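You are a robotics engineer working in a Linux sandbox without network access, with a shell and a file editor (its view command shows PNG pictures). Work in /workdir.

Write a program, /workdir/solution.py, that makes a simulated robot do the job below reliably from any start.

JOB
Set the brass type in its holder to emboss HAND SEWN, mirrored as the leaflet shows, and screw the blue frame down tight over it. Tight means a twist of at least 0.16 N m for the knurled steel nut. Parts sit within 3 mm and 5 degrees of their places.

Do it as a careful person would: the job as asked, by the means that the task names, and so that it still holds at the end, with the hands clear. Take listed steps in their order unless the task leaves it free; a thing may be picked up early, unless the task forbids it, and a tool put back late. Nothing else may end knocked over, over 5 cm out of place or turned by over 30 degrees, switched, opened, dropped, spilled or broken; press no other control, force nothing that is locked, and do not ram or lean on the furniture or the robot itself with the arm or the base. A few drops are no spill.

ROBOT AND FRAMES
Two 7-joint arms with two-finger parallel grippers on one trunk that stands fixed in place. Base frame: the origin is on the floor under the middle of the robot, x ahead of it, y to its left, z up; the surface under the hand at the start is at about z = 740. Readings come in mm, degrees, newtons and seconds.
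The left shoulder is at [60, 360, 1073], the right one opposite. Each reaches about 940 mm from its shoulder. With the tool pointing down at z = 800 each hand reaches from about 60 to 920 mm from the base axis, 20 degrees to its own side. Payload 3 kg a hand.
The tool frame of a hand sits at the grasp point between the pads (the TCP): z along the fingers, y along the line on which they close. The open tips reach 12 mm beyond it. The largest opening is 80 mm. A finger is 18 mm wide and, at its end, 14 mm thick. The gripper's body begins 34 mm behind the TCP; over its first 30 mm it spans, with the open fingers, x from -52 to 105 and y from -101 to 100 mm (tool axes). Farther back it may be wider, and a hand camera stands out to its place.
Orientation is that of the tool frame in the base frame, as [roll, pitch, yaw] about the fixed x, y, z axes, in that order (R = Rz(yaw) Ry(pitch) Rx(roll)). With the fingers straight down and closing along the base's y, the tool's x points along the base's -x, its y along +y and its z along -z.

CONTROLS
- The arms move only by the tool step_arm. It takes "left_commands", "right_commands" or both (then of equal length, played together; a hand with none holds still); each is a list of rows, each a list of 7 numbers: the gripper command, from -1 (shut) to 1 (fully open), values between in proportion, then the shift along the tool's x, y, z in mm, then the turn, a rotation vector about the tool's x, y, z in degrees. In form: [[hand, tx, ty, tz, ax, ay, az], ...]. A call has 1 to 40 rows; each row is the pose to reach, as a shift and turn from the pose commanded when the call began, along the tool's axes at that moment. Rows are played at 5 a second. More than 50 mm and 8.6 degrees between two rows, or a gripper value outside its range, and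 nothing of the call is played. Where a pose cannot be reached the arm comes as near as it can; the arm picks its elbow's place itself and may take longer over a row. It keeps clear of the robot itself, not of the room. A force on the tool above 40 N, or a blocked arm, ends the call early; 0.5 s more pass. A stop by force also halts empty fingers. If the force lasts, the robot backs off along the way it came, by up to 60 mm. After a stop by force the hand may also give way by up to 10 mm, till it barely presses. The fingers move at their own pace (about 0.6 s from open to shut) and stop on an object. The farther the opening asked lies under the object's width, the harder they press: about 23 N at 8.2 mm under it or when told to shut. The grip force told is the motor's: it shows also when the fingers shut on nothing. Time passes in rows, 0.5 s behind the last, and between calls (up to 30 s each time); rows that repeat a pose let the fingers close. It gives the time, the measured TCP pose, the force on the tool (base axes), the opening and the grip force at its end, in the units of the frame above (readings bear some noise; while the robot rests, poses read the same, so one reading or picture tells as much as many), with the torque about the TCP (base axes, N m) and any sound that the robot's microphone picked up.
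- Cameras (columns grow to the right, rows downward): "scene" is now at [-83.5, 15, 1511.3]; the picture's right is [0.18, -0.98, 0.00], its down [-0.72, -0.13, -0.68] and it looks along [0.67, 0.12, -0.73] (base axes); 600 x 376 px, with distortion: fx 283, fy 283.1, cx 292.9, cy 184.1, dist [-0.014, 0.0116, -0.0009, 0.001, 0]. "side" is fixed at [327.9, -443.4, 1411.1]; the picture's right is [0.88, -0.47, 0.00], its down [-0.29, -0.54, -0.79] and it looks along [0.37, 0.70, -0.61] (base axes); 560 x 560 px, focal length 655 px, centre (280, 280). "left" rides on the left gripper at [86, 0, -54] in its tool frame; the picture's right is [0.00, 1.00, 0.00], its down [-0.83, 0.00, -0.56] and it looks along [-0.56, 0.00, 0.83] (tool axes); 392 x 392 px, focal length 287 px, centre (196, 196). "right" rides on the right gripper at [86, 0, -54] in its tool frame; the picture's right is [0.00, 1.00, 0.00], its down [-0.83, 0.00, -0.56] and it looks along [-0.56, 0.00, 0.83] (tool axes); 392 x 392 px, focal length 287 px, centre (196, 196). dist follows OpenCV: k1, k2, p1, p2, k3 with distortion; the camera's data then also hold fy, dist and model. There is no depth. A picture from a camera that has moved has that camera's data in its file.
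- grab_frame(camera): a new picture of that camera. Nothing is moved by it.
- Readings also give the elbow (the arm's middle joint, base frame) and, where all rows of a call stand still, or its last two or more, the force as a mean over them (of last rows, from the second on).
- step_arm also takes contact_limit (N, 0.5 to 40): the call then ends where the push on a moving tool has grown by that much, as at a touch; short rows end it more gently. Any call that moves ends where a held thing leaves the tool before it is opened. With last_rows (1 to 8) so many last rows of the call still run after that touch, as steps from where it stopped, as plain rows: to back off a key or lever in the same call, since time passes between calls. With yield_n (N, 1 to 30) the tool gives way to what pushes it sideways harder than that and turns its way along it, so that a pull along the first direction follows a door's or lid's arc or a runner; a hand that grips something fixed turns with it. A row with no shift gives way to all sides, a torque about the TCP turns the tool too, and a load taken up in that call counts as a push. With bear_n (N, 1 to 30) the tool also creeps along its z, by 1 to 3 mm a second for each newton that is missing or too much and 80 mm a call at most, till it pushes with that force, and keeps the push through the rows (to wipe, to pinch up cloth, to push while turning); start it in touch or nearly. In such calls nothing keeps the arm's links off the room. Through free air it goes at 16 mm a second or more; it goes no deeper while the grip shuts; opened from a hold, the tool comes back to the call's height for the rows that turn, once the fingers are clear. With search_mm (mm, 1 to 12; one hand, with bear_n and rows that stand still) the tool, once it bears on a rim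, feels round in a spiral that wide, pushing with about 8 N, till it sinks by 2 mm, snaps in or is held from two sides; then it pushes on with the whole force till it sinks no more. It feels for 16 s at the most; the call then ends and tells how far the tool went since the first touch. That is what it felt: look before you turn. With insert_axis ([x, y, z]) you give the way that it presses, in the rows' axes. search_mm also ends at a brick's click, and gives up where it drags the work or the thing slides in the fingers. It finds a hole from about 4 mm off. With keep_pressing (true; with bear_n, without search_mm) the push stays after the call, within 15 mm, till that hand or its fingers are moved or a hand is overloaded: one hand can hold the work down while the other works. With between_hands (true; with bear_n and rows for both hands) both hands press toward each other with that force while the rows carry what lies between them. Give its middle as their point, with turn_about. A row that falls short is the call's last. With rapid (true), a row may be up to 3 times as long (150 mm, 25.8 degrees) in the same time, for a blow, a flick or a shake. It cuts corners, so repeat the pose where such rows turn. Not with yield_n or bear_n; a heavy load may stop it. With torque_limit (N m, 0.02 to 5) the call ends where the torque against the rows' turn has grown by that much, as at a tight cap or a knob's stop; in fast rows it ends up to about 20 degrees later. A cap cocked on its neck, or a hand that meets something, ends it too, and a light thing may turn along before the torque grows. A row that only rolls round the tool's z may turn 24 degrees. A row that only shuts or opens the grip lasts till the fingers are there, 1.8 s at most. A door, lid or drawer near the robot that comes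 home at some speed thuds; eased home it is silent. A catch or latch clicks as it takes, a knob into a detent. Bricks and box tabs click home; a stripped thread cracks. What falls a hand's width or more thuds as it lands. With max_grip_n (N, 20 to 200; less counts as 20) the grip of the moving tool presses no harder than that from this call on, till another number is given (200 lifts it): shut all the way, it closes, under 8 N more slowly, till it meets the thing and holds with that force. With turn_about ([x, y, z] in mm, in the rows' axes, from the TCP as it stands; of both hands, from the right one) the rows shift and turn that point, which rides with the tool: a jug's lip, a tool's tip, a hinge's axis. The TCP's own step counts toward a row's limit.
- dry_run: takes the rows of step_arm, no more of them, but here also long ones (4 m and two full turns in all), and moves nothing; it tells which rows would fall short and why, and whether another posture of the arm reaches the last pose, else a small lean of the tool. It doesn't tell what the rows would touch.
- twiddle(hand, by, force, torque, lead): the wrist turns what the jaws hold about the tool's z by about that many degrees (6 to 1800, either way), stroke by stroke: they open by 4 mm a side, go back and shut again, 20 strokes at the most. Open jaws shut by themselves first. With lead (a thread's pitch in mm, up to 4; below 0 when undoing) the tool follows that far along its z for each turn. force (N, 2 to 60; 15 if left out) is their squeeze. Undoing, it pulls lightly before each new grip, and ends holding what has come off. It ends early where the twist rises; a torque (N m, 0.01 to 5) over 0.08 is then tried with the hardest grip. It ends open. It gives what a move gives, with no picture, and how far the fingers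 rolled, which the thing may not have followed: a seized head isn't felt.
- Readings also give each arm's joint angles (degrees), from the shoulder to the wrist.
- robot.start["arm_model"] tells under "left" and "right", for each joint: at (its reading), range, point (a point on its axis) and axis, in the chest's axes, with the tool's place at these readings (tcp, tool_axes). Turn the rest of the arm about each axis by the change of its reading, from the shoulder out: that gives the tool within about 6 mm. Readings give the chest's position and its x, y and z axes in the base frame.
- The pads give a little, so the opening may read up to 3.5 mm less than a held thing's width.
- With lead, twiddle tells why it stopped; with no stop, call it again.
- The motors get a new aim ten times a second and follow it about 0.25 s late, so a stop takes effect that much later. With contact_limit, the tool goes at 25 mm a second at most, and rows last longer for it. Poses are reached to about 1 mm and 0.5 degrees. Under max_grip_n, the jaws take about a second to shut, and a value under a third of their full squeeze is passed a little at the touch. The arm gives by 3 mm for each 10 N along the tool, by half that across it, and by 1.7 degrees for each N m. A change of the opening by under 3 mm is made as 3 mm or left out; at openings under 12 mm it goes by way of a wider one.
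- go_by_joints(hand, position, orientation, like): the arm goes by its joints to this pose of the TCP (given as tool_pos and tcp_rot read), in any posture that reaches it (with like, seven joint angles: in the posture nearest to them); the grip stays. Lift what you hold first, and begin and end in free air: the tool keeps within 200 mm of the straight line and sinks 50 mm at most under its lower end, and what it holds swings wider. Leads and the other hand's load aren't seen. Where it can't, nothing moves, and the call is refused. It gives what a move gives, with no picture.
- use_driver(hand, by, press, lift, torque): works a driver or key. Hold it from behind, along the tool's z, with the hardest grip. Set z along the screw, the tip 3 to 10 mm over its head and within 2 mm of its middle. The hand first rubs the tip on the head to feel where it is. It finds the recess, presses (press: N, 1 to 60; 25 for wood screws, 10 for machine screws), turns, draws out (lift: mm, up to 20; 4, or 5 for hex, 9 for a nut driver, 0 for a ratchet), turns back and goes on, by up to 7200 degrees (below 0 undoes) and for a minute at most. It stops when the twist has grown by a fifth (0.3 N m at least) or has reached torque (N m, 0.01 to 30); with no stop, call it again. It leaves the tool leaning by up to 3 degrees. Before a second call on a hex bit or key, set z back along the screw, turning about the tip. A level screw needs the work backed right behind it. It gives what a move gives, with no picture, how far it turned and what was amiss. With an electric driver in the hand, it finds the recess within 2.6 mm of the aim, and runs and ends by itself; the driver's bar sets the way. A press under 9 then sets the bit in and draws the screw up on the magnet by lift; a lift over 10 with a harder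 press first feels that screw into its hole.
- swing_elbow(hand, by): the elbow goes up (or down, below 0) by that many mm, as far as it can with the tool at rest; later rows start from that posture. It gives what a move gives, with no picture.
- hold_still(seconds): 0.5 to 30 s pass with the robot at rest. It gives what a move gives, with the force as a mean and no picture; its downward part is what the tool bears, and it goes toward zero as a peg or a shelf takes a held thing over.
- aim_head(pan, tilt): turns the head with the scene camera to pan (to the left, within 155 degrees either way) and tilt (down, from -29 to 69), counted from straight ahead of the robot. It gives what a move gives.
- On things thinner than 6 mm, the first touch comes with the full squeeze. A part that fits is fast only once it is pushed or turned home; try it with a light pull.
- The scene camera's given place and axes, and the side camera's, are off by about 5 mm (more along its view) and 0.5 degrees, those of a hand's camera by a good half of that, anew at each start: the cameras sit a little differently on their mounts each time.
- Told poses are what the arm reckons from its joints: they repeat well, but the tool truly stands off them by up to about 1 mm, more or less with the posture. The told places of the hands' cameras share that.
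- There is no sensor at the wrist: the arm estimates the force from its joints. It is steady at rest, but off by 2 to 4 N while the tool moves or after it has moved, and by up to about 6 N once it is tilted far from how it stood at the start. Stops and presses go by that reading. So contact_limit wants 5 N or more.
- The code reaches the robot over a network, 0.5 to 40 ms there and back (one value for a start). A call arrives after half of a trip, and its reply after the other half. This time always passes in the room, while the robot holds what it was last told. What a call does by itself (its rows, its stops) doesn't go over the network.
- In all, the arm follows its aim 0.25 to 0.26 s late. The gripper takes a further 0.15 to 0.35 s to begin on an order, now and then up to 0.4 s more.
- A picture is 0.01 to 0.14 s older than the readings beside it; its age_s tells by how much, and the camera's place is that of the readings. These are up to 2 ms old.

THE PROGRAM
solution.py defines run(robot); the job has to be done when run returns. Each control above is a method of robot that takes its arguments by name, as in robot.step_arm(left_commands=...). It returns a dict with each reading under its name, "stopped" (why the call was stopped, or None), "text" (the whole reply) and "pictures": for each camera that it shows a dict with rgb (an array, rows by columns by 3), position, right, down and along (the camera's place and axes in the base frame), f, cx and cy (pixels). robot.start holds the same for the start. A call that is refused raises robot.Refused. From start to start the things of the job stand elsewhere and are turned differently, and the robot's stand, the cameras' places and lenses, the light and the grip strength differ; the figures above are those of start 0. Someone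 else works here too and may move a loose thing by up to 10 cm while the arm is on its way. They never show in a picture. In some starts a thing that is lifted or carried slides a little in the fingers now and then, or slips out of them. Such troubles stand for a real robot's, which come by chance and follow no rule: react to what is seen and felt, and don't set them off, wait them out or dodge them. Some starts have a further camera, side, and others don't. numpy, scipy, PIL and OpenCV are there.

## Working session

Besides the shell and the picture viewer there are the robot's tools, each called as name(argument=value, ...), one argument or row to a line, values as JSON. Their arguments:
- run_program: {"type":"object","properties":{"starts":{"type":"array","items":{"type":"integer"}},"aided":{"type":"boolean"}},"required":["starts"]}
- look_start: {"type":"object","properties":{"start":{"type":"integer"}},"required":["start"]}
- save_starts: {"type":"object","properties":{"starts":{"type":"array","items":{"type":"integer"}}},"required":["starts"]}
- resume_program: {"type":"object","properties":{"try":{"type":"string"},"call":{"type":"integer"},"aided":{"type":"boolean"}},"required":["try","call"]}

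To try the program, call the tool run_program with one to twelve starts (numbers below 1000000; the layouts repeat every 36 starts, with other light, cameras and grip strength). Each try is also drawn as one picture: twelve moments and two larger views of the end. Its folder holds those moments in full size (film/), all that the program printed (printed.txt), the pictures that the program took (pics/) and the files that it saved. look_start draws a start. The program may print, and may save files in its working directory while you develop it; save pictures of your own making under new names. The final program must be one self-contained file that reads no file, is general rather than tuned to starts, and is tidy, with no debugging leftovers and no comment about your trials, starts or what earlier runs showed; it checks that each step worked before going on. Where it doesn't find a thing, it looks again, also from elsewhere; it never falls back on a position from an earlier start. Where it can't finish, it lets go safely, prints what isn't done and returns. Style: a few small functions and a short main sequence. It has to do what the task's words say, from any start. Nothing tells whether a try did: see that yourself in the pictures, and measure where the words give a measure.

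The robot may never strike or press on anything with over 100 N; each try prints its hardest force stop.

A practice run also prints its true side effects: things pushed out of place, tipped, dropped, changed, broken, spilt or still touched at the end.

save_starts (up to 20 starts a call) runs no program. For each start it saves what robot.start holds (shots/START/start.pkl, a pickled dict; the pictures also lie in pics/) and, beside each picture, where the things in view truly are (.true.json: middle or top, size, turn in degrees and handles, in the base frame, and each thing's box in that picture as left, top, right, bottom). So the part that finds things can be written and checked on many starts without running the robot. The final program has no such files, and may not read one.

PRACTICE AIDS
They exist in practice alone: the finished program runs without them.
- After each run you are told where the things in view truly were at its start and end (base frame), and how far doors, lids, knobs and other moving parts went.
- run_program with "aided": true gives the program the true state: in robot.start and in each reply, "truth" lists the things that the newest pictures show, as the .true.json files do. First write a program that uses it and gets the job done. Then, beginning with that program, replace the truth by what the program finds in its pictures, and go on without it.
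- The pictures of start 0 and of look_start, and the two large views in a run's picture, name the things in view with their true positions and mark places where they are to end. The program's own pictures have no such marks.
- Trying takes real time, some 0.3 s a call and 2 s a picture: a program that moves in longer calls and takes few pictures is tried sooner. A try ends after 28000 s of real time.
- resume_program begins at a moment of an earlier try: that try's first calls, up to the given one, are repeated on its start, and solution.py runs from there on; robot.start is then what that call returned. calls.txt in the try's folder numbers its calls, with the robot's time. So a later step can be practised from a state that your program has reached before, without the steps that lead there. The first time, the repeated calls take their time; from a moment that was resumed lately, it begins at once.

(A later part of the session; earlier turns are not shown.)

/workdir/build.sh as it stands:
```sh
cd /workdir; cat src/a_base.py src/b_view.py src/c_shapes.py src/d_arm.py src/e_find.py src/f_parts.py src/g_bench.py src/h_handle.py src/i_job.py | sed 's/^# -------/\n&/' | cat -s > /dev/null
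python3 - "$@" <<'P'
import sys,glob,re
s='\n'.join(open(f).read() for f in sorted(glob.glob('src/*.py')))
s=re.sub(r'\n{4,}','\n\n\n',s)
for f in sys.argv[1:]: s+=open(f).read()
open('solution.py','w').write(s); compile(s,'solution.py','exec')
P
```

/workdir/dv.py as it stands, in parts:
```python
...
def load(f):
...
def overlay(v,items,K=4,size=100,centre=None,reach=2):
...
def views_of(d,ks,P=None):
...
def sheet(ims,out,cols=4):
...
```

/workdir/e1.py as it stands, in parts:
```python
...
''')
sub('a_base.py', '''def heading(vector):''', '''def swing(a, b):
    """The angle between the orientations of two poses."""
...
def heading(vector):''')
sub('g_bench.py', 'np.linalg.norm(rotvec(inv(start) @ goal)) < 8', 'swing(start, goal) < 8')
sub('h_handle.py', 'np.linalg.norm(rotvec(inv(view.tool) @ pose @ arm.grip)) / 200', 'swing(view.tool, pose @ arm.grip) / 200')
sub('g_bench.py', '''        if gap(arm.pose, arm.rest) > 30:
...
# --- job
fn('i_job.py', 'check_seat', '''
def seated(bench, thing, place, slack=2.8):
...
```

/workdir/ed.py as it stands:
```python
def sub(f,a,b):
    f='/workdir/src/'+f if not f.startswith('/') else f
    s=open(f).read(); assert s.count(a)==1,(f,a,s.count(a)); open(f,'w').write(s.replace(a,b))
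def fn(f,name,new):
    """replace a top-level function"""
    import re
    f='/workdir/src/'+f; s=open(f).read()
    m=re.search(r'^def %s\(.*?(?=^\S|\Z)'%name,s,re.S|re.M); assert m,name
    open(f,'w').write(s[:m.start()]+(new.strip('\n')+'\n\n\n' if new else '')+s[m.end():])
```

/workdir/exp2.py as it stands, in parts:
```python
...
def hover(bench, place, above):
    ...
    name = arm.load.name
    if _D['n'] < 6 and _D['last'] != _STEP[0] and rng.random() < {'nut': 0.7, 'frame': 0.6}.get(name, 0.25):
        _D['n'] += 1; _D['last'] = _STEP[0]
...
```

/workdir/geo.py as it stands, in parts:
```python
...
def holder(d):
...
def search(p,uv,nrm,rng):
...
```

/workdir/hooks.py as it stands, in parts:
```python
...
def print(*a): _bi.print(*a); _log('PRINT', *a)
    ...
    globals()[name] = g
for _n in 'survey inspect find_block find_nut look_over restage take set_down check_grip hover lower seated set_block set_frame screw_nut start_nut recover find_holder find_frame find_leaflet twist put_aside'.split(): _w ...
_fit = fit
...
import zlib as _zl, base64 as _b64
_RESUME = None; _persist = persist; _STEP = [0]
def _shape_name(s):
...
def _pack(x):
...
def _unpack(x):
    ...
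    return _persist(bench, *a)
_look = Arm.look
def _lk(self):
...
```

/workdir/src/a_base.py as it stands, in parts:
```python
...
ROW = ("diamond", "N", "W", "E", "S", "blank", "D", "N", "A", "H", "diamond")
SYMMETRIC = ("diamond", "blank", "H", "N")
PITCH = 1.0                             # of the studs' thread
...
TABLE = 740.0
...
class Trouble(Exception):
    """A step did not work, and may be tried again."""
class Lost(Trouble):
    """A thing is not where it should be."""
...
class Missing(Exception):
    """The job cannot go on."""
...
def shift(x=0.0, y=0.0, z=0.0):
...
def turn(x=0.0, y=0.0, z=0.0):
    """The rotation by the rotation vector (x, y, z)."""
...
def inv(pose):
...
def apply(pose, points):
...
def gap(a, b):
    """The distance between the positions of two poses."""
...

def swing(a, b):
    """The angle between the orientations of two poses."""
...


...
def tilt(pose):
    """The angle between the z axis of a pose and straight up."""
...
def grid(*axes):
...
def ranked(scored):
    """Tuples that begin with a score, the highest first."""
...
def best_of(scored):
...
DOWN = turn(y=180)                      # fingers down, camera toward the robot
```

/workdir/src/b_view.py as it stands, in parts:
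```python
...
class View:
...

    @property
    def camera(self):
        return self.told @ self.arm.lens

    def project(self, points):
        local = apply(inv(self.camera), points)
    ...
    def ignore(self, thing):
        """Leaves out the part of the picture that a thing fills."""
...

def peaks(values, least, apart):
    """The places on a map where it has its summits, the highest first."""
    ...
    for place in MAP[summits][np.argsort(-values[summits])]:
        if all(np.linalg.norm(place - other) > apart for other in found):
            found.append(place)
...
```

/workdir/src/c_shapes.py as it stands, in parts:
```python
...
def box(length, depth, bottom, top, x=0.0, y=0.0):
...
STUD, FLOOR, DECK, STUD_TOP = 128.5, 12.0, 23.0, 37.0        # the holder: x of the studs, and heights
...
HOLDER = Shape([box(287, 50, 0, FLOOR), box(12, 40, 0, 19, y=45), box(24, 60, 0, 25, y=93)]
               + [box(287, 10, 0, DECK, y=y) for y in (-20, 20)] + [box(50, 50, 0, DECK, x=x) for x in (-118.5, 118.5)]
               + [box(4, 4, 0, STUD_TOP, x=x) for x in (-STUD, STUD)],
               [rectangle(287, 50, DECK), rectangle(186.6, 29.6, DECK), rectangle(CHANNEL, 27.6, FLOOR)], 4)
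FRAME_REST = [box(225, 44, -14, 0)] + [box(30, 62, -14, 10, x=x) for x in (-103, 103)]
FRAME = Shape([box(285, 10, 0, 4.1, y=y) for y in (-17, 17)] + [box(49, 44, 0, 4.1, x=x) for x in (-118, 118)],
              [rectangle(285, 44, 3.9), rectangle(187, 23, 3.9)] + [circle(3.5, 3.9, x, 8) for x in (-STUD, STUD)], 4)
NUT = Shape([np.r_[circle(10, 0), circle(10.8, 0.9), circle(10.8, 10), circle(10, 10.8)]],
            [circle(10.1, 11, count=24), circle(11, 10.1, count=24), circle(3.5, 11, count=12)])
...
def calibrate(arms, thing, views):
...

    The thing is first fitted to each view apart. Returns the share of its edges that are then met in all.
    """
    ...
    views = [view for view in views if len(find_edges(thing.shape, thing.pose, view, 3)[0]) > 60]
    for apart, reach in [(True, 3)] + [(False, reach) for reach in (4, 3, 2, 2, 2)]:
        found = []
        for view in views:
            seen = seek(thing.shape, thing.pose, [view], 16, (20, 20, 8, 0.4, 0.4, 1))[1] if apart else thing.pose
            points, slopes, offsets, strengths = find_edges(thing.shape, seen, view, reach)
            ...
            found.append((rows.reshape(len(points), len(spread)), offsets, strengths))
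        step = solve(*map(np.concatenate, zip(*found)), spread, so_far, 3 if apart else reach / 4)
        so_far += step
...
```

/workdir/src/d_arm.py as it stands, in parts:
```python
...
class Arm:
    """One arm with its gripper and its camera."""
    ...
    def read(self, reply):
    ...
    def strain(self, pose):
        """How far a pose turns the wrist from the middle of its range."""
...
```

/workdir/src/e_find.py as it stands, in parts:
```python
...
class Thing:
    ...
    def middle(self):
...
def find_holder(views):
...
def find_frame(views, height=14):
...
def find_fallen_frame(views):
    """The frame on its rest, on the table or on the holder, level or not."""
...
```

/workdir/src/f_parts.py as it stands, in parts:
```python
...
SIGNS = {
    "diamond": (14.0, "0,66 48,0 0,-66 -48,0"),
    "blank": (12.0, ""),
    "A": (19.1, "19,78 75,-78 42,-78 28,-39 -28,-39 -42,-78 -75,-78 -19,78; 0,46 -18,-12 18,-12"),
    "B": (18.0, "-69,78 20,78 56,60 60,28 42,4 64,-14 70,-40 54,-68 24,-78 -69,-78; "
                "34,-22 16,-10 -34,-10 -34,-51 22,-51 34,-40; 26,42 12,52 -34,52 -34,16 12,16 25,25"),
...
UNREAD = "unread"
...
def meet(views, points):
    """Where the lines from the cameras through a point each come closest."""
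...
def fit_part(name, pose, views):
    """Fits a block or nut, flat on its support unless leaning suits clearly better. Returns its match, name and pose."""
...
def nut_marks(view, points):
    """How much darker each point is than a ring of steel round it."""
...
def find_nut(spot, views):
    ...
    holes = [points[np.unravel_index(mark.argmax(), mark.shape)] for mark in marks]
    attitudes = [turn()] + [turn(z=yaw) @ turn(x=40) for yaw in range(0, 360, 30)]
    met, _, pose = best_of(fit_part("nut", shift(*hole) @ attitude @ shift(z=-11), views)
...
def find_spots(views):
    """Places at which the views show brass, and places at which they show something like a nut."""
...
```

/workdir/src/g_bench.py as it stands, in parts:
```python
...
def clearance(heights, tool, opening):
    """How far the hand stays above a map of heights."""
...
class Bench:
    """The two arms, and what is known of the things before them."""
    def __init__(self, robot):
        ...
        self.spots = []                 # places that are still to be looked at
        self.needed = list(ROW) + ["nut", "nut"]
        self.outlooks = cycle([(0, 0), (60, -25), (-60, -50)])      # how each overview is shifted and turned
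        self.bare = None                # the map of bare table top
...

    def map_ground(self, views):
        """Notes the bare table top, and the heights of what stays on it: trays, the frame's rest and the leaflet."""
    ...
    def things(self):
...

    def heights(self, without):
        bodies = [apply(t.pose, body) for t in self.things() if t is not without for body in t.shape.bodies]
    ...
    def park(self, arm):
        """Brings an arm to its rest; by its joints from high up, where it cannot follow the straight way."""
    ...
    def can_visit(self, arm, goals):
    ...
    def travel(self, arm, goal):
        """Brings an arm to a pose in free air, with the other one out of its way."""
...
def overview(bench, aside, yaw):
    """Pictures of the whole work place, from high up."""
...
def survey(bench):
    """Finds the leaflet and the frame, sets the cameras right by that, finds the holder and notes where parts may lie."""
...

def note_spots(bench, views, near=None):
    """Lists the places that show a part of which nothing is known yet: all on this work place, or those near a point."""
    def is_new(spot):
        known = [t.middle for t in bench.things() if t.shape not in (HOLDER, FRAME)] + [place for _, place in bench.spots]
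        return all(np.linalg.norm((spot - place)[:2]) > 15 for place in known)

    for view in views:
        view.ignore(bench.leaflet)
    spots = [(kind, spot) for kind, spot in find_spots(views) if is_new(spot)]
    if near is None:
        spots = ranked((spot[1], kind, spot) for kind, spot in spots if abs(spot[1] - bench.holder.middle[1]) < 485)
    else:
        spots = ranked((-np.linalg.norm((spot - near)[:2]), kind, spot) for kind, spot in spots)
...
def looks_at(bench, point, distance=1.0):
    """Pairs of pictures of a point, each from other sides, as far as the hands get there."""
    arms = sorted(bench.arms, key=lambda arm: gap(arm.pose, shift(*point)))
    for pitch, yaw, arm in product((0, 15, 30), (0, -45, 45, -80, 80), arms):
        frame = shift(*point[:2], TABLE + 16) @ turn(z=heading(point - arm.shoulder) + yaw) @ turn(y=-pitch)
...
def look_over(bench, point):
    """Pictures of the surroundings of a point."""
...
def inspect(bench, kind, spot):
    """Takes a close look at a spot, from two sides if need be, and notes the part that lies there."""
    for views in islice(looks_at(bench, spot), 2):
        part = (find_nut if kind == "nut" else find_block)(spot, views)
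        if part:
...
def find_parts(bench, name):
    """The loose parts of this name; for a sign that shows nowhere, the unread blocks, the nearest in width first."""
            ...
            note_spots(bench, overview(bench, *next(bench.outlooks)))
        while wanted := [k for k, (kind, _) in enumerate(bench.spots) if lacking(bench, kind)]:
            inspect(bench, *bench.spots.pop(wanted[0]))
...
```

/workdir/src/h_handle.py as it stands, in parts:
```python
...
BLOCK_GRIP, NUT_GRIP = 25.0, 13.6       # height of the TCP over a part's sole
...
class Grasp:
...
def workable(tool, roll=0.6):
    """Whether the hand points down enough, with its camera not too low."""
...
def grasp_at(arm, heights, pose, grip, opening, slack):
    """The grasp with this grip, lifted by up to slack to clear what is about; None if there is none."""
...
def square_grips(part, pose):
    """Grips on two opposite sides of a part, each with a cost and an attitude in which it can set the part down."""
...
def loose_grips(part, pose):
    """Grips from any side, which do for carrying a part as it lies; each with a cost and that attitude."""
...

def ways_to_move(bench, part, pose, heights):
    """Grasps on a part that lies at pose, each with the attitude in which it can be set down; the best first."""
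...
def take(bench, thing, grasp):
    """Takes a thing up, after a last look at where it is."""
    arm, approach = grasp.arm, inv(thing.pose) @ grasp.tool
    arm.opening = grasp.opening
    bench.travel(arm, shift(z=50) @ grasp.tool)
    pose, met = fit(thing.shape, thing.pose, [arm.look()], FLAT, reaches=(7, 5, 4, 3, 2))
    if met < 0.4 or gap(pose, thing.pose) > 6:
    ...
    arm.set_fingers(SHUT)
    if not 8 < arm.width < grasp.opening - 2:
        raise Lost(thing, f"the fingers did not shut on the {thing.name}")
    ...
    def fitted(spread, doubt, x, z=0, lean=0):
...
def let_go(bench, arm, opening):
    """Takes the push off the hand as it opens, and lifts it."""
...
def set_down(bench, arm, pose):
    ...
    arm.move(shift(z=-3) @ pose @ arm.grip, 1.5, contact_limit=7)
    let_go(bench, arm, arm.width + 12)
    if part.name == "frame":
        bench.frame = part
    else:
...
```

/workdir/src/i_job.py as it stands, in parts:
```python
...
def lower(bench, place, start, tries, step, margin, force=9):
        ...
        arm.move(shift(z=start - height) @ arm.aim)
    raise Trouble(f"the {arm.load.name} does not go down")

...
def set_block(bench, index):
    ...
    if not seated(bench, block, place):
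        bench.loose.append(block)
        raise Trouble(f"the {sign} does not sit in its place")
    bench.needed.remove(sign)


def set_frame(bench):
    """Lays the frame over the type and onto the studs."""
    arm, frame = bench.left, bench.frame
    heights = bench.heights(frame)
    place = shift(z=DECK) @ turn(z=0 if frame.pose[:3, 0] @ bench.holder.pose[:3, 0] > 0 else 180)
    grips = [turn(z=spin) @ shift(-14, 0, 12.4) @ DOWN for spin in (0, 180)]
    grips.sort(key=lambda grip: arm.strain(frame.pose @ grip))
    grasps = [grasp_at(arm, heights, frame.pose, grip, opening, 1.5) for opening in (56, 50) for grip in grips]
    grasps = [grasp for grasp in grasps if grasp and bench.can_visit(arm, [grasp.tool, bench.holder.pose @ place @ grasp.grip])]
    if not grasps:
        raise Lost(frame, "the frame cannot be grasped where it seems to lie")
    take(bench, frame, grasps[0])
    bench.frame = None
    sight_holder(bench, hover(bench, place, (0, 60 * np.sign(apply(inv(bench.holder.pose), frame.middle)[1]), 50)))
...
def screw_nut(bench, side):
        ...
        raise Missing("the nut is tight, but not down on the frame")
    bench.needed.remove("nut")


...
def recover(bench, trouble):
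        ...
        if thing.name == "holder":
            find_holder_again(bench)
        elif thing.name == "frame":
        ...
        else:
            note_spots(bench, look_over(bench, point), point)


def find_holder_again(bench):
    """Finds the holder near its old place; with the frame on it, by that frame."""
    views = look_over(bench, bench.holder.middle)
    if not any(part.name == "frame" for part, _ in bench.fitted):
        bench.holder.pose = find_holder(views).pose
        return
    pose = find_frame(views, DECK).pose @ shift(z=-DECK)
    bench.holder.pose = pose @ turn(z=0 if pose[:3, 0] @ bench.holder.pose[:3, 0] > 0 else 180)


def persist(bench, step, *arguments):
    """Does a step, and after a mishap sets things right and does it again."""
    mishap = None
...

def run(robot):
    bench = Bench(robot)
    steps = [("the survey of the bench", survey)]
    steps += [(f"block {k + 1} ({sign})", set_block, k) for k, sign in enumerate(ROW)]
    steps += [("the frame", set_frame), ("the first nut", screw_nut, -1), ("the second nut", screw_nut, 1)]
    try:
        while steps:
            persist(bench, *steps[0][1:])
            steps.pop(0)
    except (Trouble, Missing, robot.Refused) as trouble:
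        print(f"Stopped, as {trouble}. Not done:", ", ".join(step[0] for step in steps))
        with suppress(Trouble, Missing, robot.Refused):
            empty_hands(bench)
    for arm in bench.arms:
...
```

```bash
cd /workdir && python3 - <<'P'
from ed import *
sub('a_base.py','SYMMETRIC =','PARTS = ROW + ("frame", "nut", "nut")\nSYMMETRIC =')
sub('c_shapes.py','FRAME_REST = [box(225, 44, -14, 0)] + [box(30, 62, -14, 10, x=x) for x in (-103, 103)]',
    'FRAME_REST = [box(220, 13, -14, -9)] + [box(12, 58, -14, 0, x=x) for x in (-110, 110)]')
sub('c_shapes.py','box(4, 4, 0, STUD_TOP, x=x)','box(8, 8, 0, STUD_TOP, x=x)')
# bench
sub('g_bench.py','''        self.needed = list(ROW) + ["nut", "nut"]
''','''        self.tried = []                 # tool poses of the grasps on the part at hand
        self.mishaps = 0
''')
sub('g_bench.py','''    def map_ground(self, views):''','''    @property
    def needed(self):
        return PARTS[len(self.fitted):]

    def map_ground(self, views):''')
sub('g_bench.py','''    def heights(self, without):''','''    def parts(self):
        """The blocks and nuts that are known."""
        return [thing for thing in self.things() if thing.shape not in (HOLDER, FRAME)]

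    def strays(self):
        """The loose parts that lie on the holder or right beside it."""
        return [part for part in self.loose if (abs(apply(inv(self.holder.pose), part.middle)[:2]) < (150, 42)).all()]

    def failures(self, tool):
        """How many grasps like this one have gone wrong."""
        return sum(gap(tool, tried) < 12 and swing(tool, tried) < 25 for tried in self.tried)

    def heights(self, without):''')
fn('g_bench.py','note_spots','''
def note_spots(bench, views, near=None):
    """Lists the places that show a part of which nothing is known yet: all on this work place, or those near a point."""
    for view, thing in product(views, [bench.leaflet] + bench.parts()):
        view.ignore(thing)
    spots = [(kind, spot) for kind, spot in find_spots(views) if all(apart(spot, old) > 15 for _, old in bench.spots)]
    if near is None:
        spots = ranked((spot[1], kind, spot) for kind, spot in spots if abs(spot[1] - bench.holder.middle[1]) < 485)
    else:
        spots = ranked((-apart(spot, near), kind, spot) for kind, spot in spots if apart(spot, near) < 220)
    bench.spots = [(kind, spot) for _, kind, spot in spots] + bench.spots
''')
sub('g_bench.py','product((0, 15, 30), (0, -45, 45, -80, 80), arms)','product((0, 15, 30), np.roll((0, -45, 45, -80, 80), -bench.mishaps), arms)')
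sub('g_bench.py','''    for views in islice(looks_at(bench, spot), 2):
''','''    near = [part for part in bench.parts() if apart(part.middle, spot) < 80]
    for views in islice(looks_at(bench, spot), 2):
        for view, part in product(views, near):
            view.ignore(part)
''')
fn('g_bench.py','lacking','''
def worth_a_look(bench, kind, spot):
    """Whether parts of this kind are lacking, or the spot lies close to one that may have to be grasped."""
    known = Counter(part.name for part in bench.loose)
    missing = Counter(bench.needed) - known
    lacking = missing["nut"] > 0 if kind == "nut" else sum(missing[sign] for sign in SIGNS) > known[UNREAD]
    return lacking or any(apart(spot, part.middle) < 60 for part in bench.loose)
''')
sub('g_bench.py','[k for k, (kind, _) in enumerate(bench.spots) if lacking(bench, kind)]','[k for k, spot in enumerate(bench.spots) if worth_a_look(bench, *spot)]')
sub('a_base.py','''def swing(a, b):''','''def apart(a, b):
    """The distance between two points, seen from above."""
    return np.linalg.norm((a - b)[:2])


def swing(a, b):''')
sub('b_view.py','def peaks(values, least, apart):','def peaks(values, least, spacing):')
sub('b_view.py','np.linalg.norm(place - other) > apart','apart(place, other) > spacing')
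sub('c_shapes.py','for apart, reach in','for singly, reach in')
sub('c_shapes.py','[1] if apart else','[1] if singly else')
sub('c_shapes.py','3 if apart else','3 if singly else')
sub('c_shapes.py','to each view apart.','to each view singly.')
# handling
fn('h_handle.py','ways_to_move','''
def bites(part, grip, share):
    """Whether the pads cover some of a part's core: of the part shrunk to this share of its size."""
    x, _, z = apply(inv(grip), part.shape.middle + share * (part.shape.corners - part.shape.middle)).T
    return ((abs(x) < 9) & (z < 10)).any()


def span(thing, grip):
    """The opening that a thing fills."""
    return 2 * abs(apply(inv(grip), thing.shape.corners)[:, 1]).max()


def ways_to_move(bench, part, pose, heights):
    """Grasps on a part that lies at pose, each with the attitude in which it can be set down; the best first."""
    ways = [(4 * play - cost - tilt(pose @ grip @ DOWN) / 2 - 400 * bench.failures(pose @ grip), play, grip, attitude)
            for cost, grip, attitude in [*square_grips(part, pose), *loose_grips(part, pose)] for play in (9, 4)]
    shallow = []
    for (_, play, grip, attitude), arm in product(ranked(ways), bench.arms):
        grasp = grasp_at(arm, heights, pose, grip, span(part, grip) + play, 20)
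        if grasp and bites(part, grasp.grip, 0.35):
            yield grasp, attitude
        elif grasp and bites(part, grasp.grip, 0.75):
            shallow.append((grasp, attitude))
    yield from shallow
''')
sub('h_handle.py','''    arm.opening = grasp.opening
    bench.travel(arm, shift(z=50)''','''    arm.opening = grasp.opening
    bench.tried.append(grasp.tool)
    bench.travel(arm, shift(z=50)''')
sub('h_handle.py','8 < arm.width < grasp.opening - 2:','8 < arm.width < min(grasp.opening - 2, span(thing, grasp.grip) + 3.5):')
sub('h_handle.py','''    let_go(bench, arm, arm.width + 12)
''','''    let_go(bench, arm, arm.width + 12)
    bench.tried.clear()
''')
fn('h_handle.py','fetch','''
def grasp_for(bench, part, choices):
    """A grasp of the left hand that takes a part straight to its place, and that place; None if there is none."""
    arm, heights = bench.left, bench.heights(part)
    for play, (grip, goal) in product((10, 6), choices(part)):
        if workable(part.pose @ grip) and not bench.failures(part.pose @ grip) and clearance(bench.ground, goal @ grip, 30) > 0:
            grasp = grasp_at(arm, heights, part.pose, grip, 21 + play, 2)
            if grasp and bench.can_visit(arm, [grasp.tool, goal @ grip]):
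                return grasp, goal
    return None


def fetch(bench, name, choices):
    """Gets a part into the left hand, once the holder is clear of strays. Returns the pose that it is to go to.

    choices(part) lists the grips that will do, each with such a pose.
    """
    for _ in range(16):
        parts, strays = find_parts(bench, name), bench.strays()
        for part in parts:
            if part.name == name and not strays and (way := grasp_for(bench, part, choices)):
                take(bench, part, way[0])
                return way[1]
        parts = strays or parts
        if not any(restage(bench, part) for part in parts):
            raise Lost(parts[0], f"the {parts[0].name} cannot be grasped where it seems to lie")
    raise Trouble(f"the {name} did not come to hand")
''')
# job
sub('i_job.py','raise Trouble(f"the {arm.load.name} does not go down")','raise Lost(bench.holder, f"the {arm.load.name} does not go down into its place")')
sub('i_job.py','''        bench.loose.append(block)
        raise Trouble(f"the {sign} does not sit in its place")
    bench.needed.remove(sign)
''','''        raise Lost(block, f"the {sign} does not sit in its place")
''')
sub('i_job.py','''    bench.needed.remove("nut")
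''','')
sub('i_job.py','''    arm, frame = bench.left, bench.frame
''','''    bench.frame = bench.frame or find_fallen_frame(overview(bench, *next(bench.outlooks)))
    arm, frame = bench.left, bench.frame
''')
sub('i_job.py','''    grips = [turn(z=spin) @ shift(-14, 0, 12.4) @ DOWN for spin in (0, 180)]
    grips.sort(key=lambda grip: arm.strain(frame.pose @ grip))
    grasps = [grasp_at(arm, heights, frame.pose, grip, opening, 1.5) for opening in (56, 50) for grip in grips]
    grasps = [grasp for grasp in grasps if grasp and bench.can_visit(arm, [grasp.tool, bench.holder.pose @ place @ grasp.grip])]
    if not grasps:
        raise Lost(frame, "the frame cannot be grasped where it seems to lie")
    take(bench, frame, grasps[0])
''','''    spins = sorted((turn(), turn(z=180)), key=lambda spin: arm.strain(frame.pose @ spin @ DOWN))
    grips = [spin @ shift(x, 0, 12.4) @ DOWN for x in (-14, 14, -40, 40) for spin in spins]
    grips.sort(key=lambda grip: bench.failures(frame.pose @ grip))
    for grip, opening in product(grips, (56, 50)):
        grasp = grasp_at(arm, heights, frame.pose, grip, opening, 1.5)
        if grasp and bench.can_visit(arm, [grasp.tool, bench.holder.pose @ place @ grasp.grip]):
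            break
    else:
        raise Lost(frame, "the frame cannot be grasped where it seems to lie")
    take(bench, frame, grasp)
''')
fn('i_job.py','recover','''
def check_row(bench):
    """Looks whether the blocks at the open end of the row still stand. Returns those that don't."""
    upset = []
    while 0 < len(bench.fitted) < len(ROW):
        block, place = bench.fitted.pop()
        over = bench.holder.pose @ place @ shift(z=BLOCK_GRIP + 45)
        bench.views(bench.left, [], min((over @ DOWN, over @ turn(z=180) @ DOWN), key=bench.left.strain))
        if seated(bench, block, place):
            break
        upset.append(block)
    return upset


def recover(bench, trouble):
    """Empties the hands, looks whether the work has suffered, and looks for what has gone astray."""
    astray = empty_hands(bench)
    if isinstance(trouble, Lost) and trouble.thing is bench.holder:
        find_holder_again(bench)
    elif isinstance(trouble, Lost):
        astray.append((trouble.thing, trouble.thing.middle))
    astray += [(block, block.middle) for block in check_row(bench)[:1]]
    for thing, point in astray:
        bench.loose = [part for part in bench.loose if part is not thing]
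        if thing.name == "frame":
            bench.frame = find_fallen_frame(look_over(bench, point))
        else:
            note_spots(bench, look_over(bench, point), point)
''')
sub('i_job.py','bench.views(bench.left, [], min(','bench.travel(bench.left, min(')
fn('i_job.py','find_holder_again','''
def find_holder_again(bench):
    """Looks whether the holder has moved; with the frame on it, by that frame."""
    views, old = look_over(bench, bench.holder.middle), bench.holder.pose
    if "frame" in bench.needed:
        pose = find_holder(views).pose
    else:
        pose = find_frame(views, DECK).pose @ shift(z=-DECK)
        pose = pose @ turn(z=0 if swing(pose, old) < 90 else 180)
    if gap(pose, old) > 1.5 or swing(pose, old) > 0.6:
        bench.holder.pose = pose
''')
fn('i_job.py','persist','''
def next_step(bench):
    done = len(bench.fitted)
    if bench.holder is None:
        survey(bench)
    elif done < len(ROW):
        set_block(bench, done)
    elif done == len(ROW):
        set_frame(bench)
    else:
        screw_nut(bench, -1 if done == len(ROW) + 1 else 1)
    bench.tried.clear()


def assemble(bench):
    """Does step after step; after a mishap it sets things right and goes on from there."""
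    mishap = None
    while bench.needed:
        try:
            if mishap:
                recover(bench, mishap)
            mishap = None
            next_step(bench)
        except Trouble as trouble:
            print("Setting right:", trouble)
            mishap = trouble
            bench.mishaps += 1
            if bench.mishaps > 30:
                raise Missing("it went wrong time and again") from trouble
''')
fn('i_job.py','run','''
def run(robot):
    bench = Bench(robot)
    try:
        assemble(bench)
    except (Missing, robot.Refused) as trouble:
        print(f"Stopped, as {trouble}. Not in place:", ", ".join(bench.needed))
        with suppress(Trouble, Missing, robot.Refused):
            empty_hands(bench)
    for arm in bench.arms:
        with suppress(Trouble, robot.Refused):
            bench.park(arm)
''')
# hooks
H='/workdir/hooks.py'
sub(H,"_RESUME = None; _persist = persist; _STEP = [0]","_RESUME = None; _persist = next_step; _STEP = [-1]")
s=open(H).read()
a=s.index('def persist(bench'); b=s.index('_look = Arm.look')
s=s[:a]+'''def next_step(bench):
    global _RESUME
    if _RESUME:
        st = _pk.loads(_zl.decompress(_b64.b64decode(_RESUME))); _RESUME = None; st['bench'].pop('needed', 0)
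        _S['n'] = st['n']; vars(bench).update({a: _unpack(b) for a, b in st['bench'].items()})
        for arm, d in zip(bench.arms, st['arms']): vars(arm).update(d)
    k = len(bench.fitted) + (bench.holder is not None)
    st = dict(step=k, n=_S['n'], bench={a: _pack(b) for a, b in vars(bench).items() if a not in ('left', 'right', 'arms', 'outlooks')},
              arms=[{a: b for a, b in vars(arm).items() if a not in ('robot', 'load')} for arm in bench.arms])
    open('state%s.z' % (k if k > _STEP[0] else 'n%d' % _S['n']), 'wb').write(_zl.compress(_pk.dumps(st))); _STEP[0] = max(k, _STEP[0])
    return _persist(bench)
'''+s[b:]
s=s.replace("twist put_aside'","twist put_aside check_row find_holder_again find_fallen_frame'")
open(H,'w').write(s)
P
grep -n "len(bench.fitted) <" src/i_job.py; cat t24.py
```

```text
210:    while 0 < len(bench.fitted) < len(ROW):
"""find_block vs truth: t24.py drop|normal|ID... """
from dv import *
NAME=lambda t:'diamond' if 'diamond' in t['name'] else 'blank' if 'blank' in t['name'] else t['name'].split()[1].upper()
def setup(c):
    V=views_of(None,[1,2],c['P']); T={}
    for p in c['P'][1:]: T.update({tuple(t['centre']):t for t in p['truth'] if 'block' in t['name']})
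    T=list(T.values()); known=[]; free=[]
    for t in T:
        if t['tilt']<3 and t['centre'][2]==(765 if NAME(t)=='blank' else 768):
            known.append(Thing(NAME(t),BLOCKS[NAME(t)],shift(*t['centre'][:2],752)@turn(z=t['yaw'])))
        else: free.append(t)
    t=min(free,key=lambda t:np.linalg.norm((t['centre']-c['spot'])[:2]),default=None)
    if t and np.linalg.norm((t['centre']-c['spot'])[:2])>25: t=None
    return V,known,t
def judge(p,t):
    if not t: return 'ok' if p is None else 'PHANTOM'
    if p is None: return 'NONE'
    mid=apply(p.pose,[0,0,13 if NAME(t)=='blank' else 16]); e=np.linalg.norm(mid-t['centre'])
    if e>3.5 or abs(tilt(p.pose)-t['tilt'])>7: return 'OFF %.1f'%e
    if t['tilt']<45 and p.name!=NAME(t): return 'SIGN'
    return 'ok'
if __name__=='__main__':
    C=pickle.load(open('cases.pkl','rb')); a=sys.argv[1]
    C=[c for c in C if c['after']] if a=='drop' else [c for c in C if not c['after']][int(sys.argv[2])::int(sys.argv[3])] if a=='normal' else [c for c in C if c['id'].split(',')[0] in sys.argv]
    R=Counter(); t0=time.time()
    for c in C:
        V,known,t=setup(c)
        if not os.environ.get('NOMASK'):
            for v in V:
                for k in known: v.ignore(k)
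        p=find_block(c['spot'],V); r=judge(p,t); R[r.split()[0]]+=1
        if r!='ok' or len(C)<9: print(c['id'],r,t and (NAME(t),t['centre'],t['tilt']),p and (p.name,p.middle,round(tilt(p.pose))),flush=True)
    print(dict(R),'%.1f s each'%((time.time()-t0)/len(C)))
```

```bash
cd /workdir && python3 - <<'P'
from ed import *
fn('f_parts.py','find_nut','''
def nut_holes(spot, views):
    """Places near a spot where the hole of a nut may be: as each view shows it low down, and as all do at any height."""
    def marks(view, points):
        return cv2.GaussianBlur(np.maximum(nut_marks(view, points), 0), (0, 0), 1)

    levels = [grid(*[range(-45, 46)] * 2, [z]).reshape(91, 91, 3) + [*spot[:2], TABLE] for z in range(11, 64, 4)]
    low = levels[1][23:-23, 23:-23]
    holes = [low.reshape(-1, 3)[marks(view, low).argmax()] for view in views]
    agreed = np.array([np.prod([marks(view, level) for view in views], 0) for level in levels])
    return [meet(views, holes), *holes, np.reshape(levels, (-1, 3))[agreed.argmax()]]


def find_nut(spot, views):
    """The nut near a spot, flat, leaning or on its rim; None if there is none."""
    attitudes = [turn()] + [turn(z=yaw) @ turn(x=lean) for yaw, lean in grid(range(0, 360, 30), (40, 85))]
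    met, _, pose = best_of(fit_part("nut", shift(*hole) @ attitude @ shift(z=-11), views)
                           for hole, attitude in product(nut_holes(spot, views), attitudes))
    return Thing("nut", NUT, pose) if met > 0.5 else None
''')
P
cat mkcases.py; ls *.pkl
```

```text
"""collect find_block calls: mkcases.py out rundirs"""
import sys,re,pickle,numpy as np
C=[]
for d in sys.argv[2:]:
    P=pickle.load(open(d+'/pics.pkl','rb')); pics=[]; after=False; seen=[]
    first={a:next(p for p in P if p['arm']==a) for a in ('left','right')}
    for l in open(d+'/log.txt'):
        m=re.search(r'pic (\d+)',l)
        if m: pics=(pics+[int(m.group(1))])[-2:]
        if 'slipped out' in l and 'PRINT' in l: after=True
        if ' take ' in l: after=False
        m=re.search(r'find_block \[([^]]*)\]',l)
        if m:
            spot=np.array(m.group(1).split(),float)
            if sum(np.linalg.norm(spot-s)<10 for s in seen)>=3: continue
            seen.append(spot)
            ps=[dict(P[k],fits=[]) for k in pics]
            C.append(dict(id=f'{d[5:8]}{d[14:]}:{pics[0]},{pics[1]}',spot=spot,P=[dict(first[ps[0]['arm']],lens=ps[0]['lens'])]+ps,after=after))
pickle.dump(C,open(sys.argv[1],'wb')); print(len(C),sum(c['after'] for c in C))
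ba0.pkl
cases.pkl
glyphs_raw.pkl
```

```bash
cd /workdir && export OMP_NUM_THREADS=1 OPENBLAS_NUM_THREADS=1 && cat > mkn.py <<'P'
"""collect find_nut calls: mkn.py out rundirs"""
import sys,re,pickle,numpy as np
C=[]
for d in sys.argv[2:]:
    P=pickle.load(open(d+'/pics.pkl','rb')); pics=[]; after=False; seen=[]
    first={a:next(p for p in P if p['arm']==a) for a in ('left','right')}
    for l in open(d+'/log.txt'):
        m=re.search(r'pic (\d+)',l)
        if m: pics=(pics+[int(m.group(1))])[-2:]
        if 'nut slipped out' in l and 'PRINT' in l: after=True
        if ' take ' in l: after=False
        m=re.search(r'find_nut \[([^]]*)\]',l)
        if m:
            spot=np.array(m.group(1).split(),float)
            if sum(np.linalg.norm(spot-s)<10 for s in seen)>=3: continue
            seen.append(spot)
            ps=[dict(P[k],fits=[]) for k in pics]
            C.append(dict(id=f'{d[5:8]}{d[14:]}:{pics[0]},{pics[1]}',spot=spot,P=[dict(first[ps[0]['arm']],lens=ps[0]['lens'])]+ps,after=after))
pickle.dump(C,open(sys.argv[1],'wb')); print(len(C),sum(c['after'] for c in C))
P
cat > t26.py <<'P'
"""find_nut vs truth: t26.py file drop|normal k n|ID... """
from dv import *
C=pickle.load(open(sys.argv[1],'rb')); a=sys.argv[2]
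C=[c for c in C if c['after']] if a=='drop' else [c for c in C if not c['after']][int(sys.argv[3])::int(sys.argv[4])] if a=='normal' else [c for c in C if c['id'].split(',')[0] in sys.argv]
R=Counter(); t0=time.time()
for c in C:
    V=views_of(None,[1,2],c['P']); T={}
    for p in c['P'][1:]: T.update({tuple(t['centre']):t for t in p['truth'] if 'nut' in t['name']})
    T=[t for t in T.values() if apart(t['centre'],c['spot'])<55]
    p=find_nut(c['spot'],V)
    if p is None: r='NONE' if T else 'oknone'
    elif not T: r='PHANTOM'
    else:
        t=min(T,key=lambda t:np.linalg.norm(t['centre']-p.middle)); e=np.linalg.norm(t['centre']-p.middle)
        r='ok' if e<3 and abs(min(tilt(p.pose),180-tilt(p.pose))-min(t['tilt'],180-t['tilt']))<7 else 'OFF %.1f'%e
    R[r.split()[0]]+=1
    if r[:2]!='ok' or len(C)<9: print(c['id'],r,c['spot'],[(t['centre'],t['tilt']) for t in T],p and (p.middle,round(tilt(p.pose))),flush=True)
print(dict(R),'%.1f s each'%((time.time()-t0)/len(C)))
P
python3 mkn.py ncases.pkl runs/020_* runs/021_* runs/022_* && (python3 t26.py ncases.pkl normal 0 2 & python3 t26.py ncases.pkl normal 1 2; wait; python3 t26.py ncases.pkl drop)
```

```text
131 19
020108:66,67 NONE [787.5 -82.5 740. ] [([785.0, -80.0, 751.0], 45)] None
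020108:75,76 PHANTOM [ 715. -340.  740.] [] (array([ 694.88, -357.89,  751.26]), 92)
020112:35,36 OFF 3.7 [ 497.5 -147.5  740. ] [([501.0, -147.0, 745.0], 0)] (array([ 497.38, -147.56,  745.72]), 0)
020113:25,26 OFF 9.9 [752.5 -15.  740. ] [([758.0, -22.0, 745.0], 0)] (array([759.71, -19.55, 735.59]), 3)
020112:37,38 OFF 3.4 [ 517.5 -220.   740. ] [([520.0, -220.0, 745.0], 0)] (array([ 516.65, -220.04,  745.72]), 0)
020113:27,28 PHANTOM [610.  -22.5 740. ] [] (array([607.41, -42.99, 737.61]), 81)
020113:35,36 OFF 7.7 [ 647.5 -147.5  740. ] [([646.0, -154.0, 753.0], 0)] (array([ 644.28, -152.6 ,  745.66]), 0)
020130:35,36 OFF 4.6 [ 755.  -167.5  740. ] [([759.0, -165.0, 745.0], 0)] (array([ 756.08, -168.47,  745.71]), 0)
020130:39,40 OFF 5.0 [ 647.5 -232.5  740. ] [([649.0, -228.0, 753.0], 0)] (array([ 645.73, -231.77,  753.73]), 0)
021146:36,37 OFF 8.7 [415.  30. 740.] [([416.0, 31.0, 745.0], 0)] (array([410.4 ,  24.4 , 745.71]), 0)
021147:28,29 PHANTOM [695. 285. 740.] [] (array([681.99, 242.4 , 759.87]), 100)
021152:30,31 OFF 6.6 [415. 185. 740.] [([418.0, 186.0, 745.0], 0)] (array([413.92, 181.2 , 747.03]), 4)
021152:34,35 OFF 6.9 [517.5  57.5 740. ] [([520.0, 56.0, 745.0], 0)] (array([515.22,  51.01, 745.7 ]), 0)
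021157:30,31 PHANTOM [682.5 297.5 740. ] [] (array([681.63, 290.66, 751.86]), 100)
021157:32,33 PHANTOM [682.5 297.5 740. ] [] (array([659.79, 255.75, 763.81]), 72)
021160:30,31 OFF 3.4 [502.5 295.  740. ] [([505.0, 295.0, 745.0], 0)] (array([503.64, 291.95, 745.72]), 0)
021160:36,37 OFF 4.0 [492.5   0.  740. ] [([493.0, 0.0, 745.0], 0)] (array([490.3 ,  -2.81, 745.72]), 0)
022183:30,31 PHANTOM [705. 240. 740.] [] (array([700.15, 236.46, 744.73]), 106)
022205:34,35 PHANTOM [585.  377.5 740. ] [] (array([594.92, 383.55, 751.87]), 100)
022205:36,37 PHANTOM [585.  377.5 740. ] [] (array([577.57, 356.58, 752.98]), 71)
022205:38,39 PHANTOM [607.5 372.5 740. ] [] (array([587.46, 330.85, 759.84]), 99)
{'ok': 39, 'OFF': 6, 'oknone': 6, 'PHANTOM': 5} 1.2 s each
{'ok': 36, 'NONE': 1, 'PHANTOM': 4, 'OFF': 5, 'oknone': 10} 1.2 s each
{'ok': 19} 1.2 s each
```

```bash
cd /workdir && export OMP_NUM_THREADS=1 OPENBLAS_NUM_THREADS=1 && python3 - <<'P'
from ed import *
sub('f_parts.py','[turn(z=yaw) @ turn(x=lean) for yaw, lean in grid(range(0, 360, 30), (40, 85))]','[turn(z=yaw) @ turn(x=40) for yaw in range(0, 360, 30)]')
s=open('exp2.py').read()
s=s.replace("_D['n'] < 6 and","_D['n'] < 7 and").replace("{'nut': 0.7, 'frame': 0.6}.get(name, 0.25)","{'nut': 0.9, 'frame': 0.6}.get(name, 0.15)")
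open('exp2.py','w').write(s)
P
(python3 t26.py ncases.pkl normal 0 2 & python3 t26.py ncases.pkl normal 1 2; wait) | grep -v OFF; bash build.sh hooks.py exp2.py; python3 -m pyflakes solution.py 2>&1 | head
```

```text
020108:66,67 NONE [787.5 -82.5 740. ] [([785.0, -80.0, 751.0], 45)] None
021157:32,33 PHANTOM [682.5 297.5 740. ] [] (array([666.98, 279.7 , 751.57]), 71)
022205:36,37 PHANTOM [585.  377.5 740. ] [] (array([578.13, 356.86, 751.51]), 70)
python3.13: No module named pyflakes
```

```bash
cd /workdir && export OMP_NUM_THREADS=1 OPENBLAS_NUM_THREADS=1 && cat > t27.py <<'P'
"""overlay nut fits: t27.py file out.png ID..."""
from dv import *
C=pickle.load(open(sys.argv[1],'rb')); ims=[]
for c in [c for c in C if c['id'].split(',')[0] in sys.argv]:
    V=views_of(None,[1,2],c['P']); p=find_nut(c['spot'],V)
    print(c['id'],p and (p.middle,round(tilt(p.pose))))
    ims+=[overlay(v,[(NUT,p.pose)] if p else [],3,110,p.middle if p else c['spot']+[0,0,10]) for v in V]
sheet(ims,sys.argv[2],4)
P
python3 t27.py ncases.pkl v30.png 021157:32 022205:36 020108:66 020108:68
```

```text
020108:66,67 None
021157:32,33 (array([666.98, 279.7 , 751.57]), 71)
022205:36,37 (array([578.13, 356.86, 751.51]), 70)
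```

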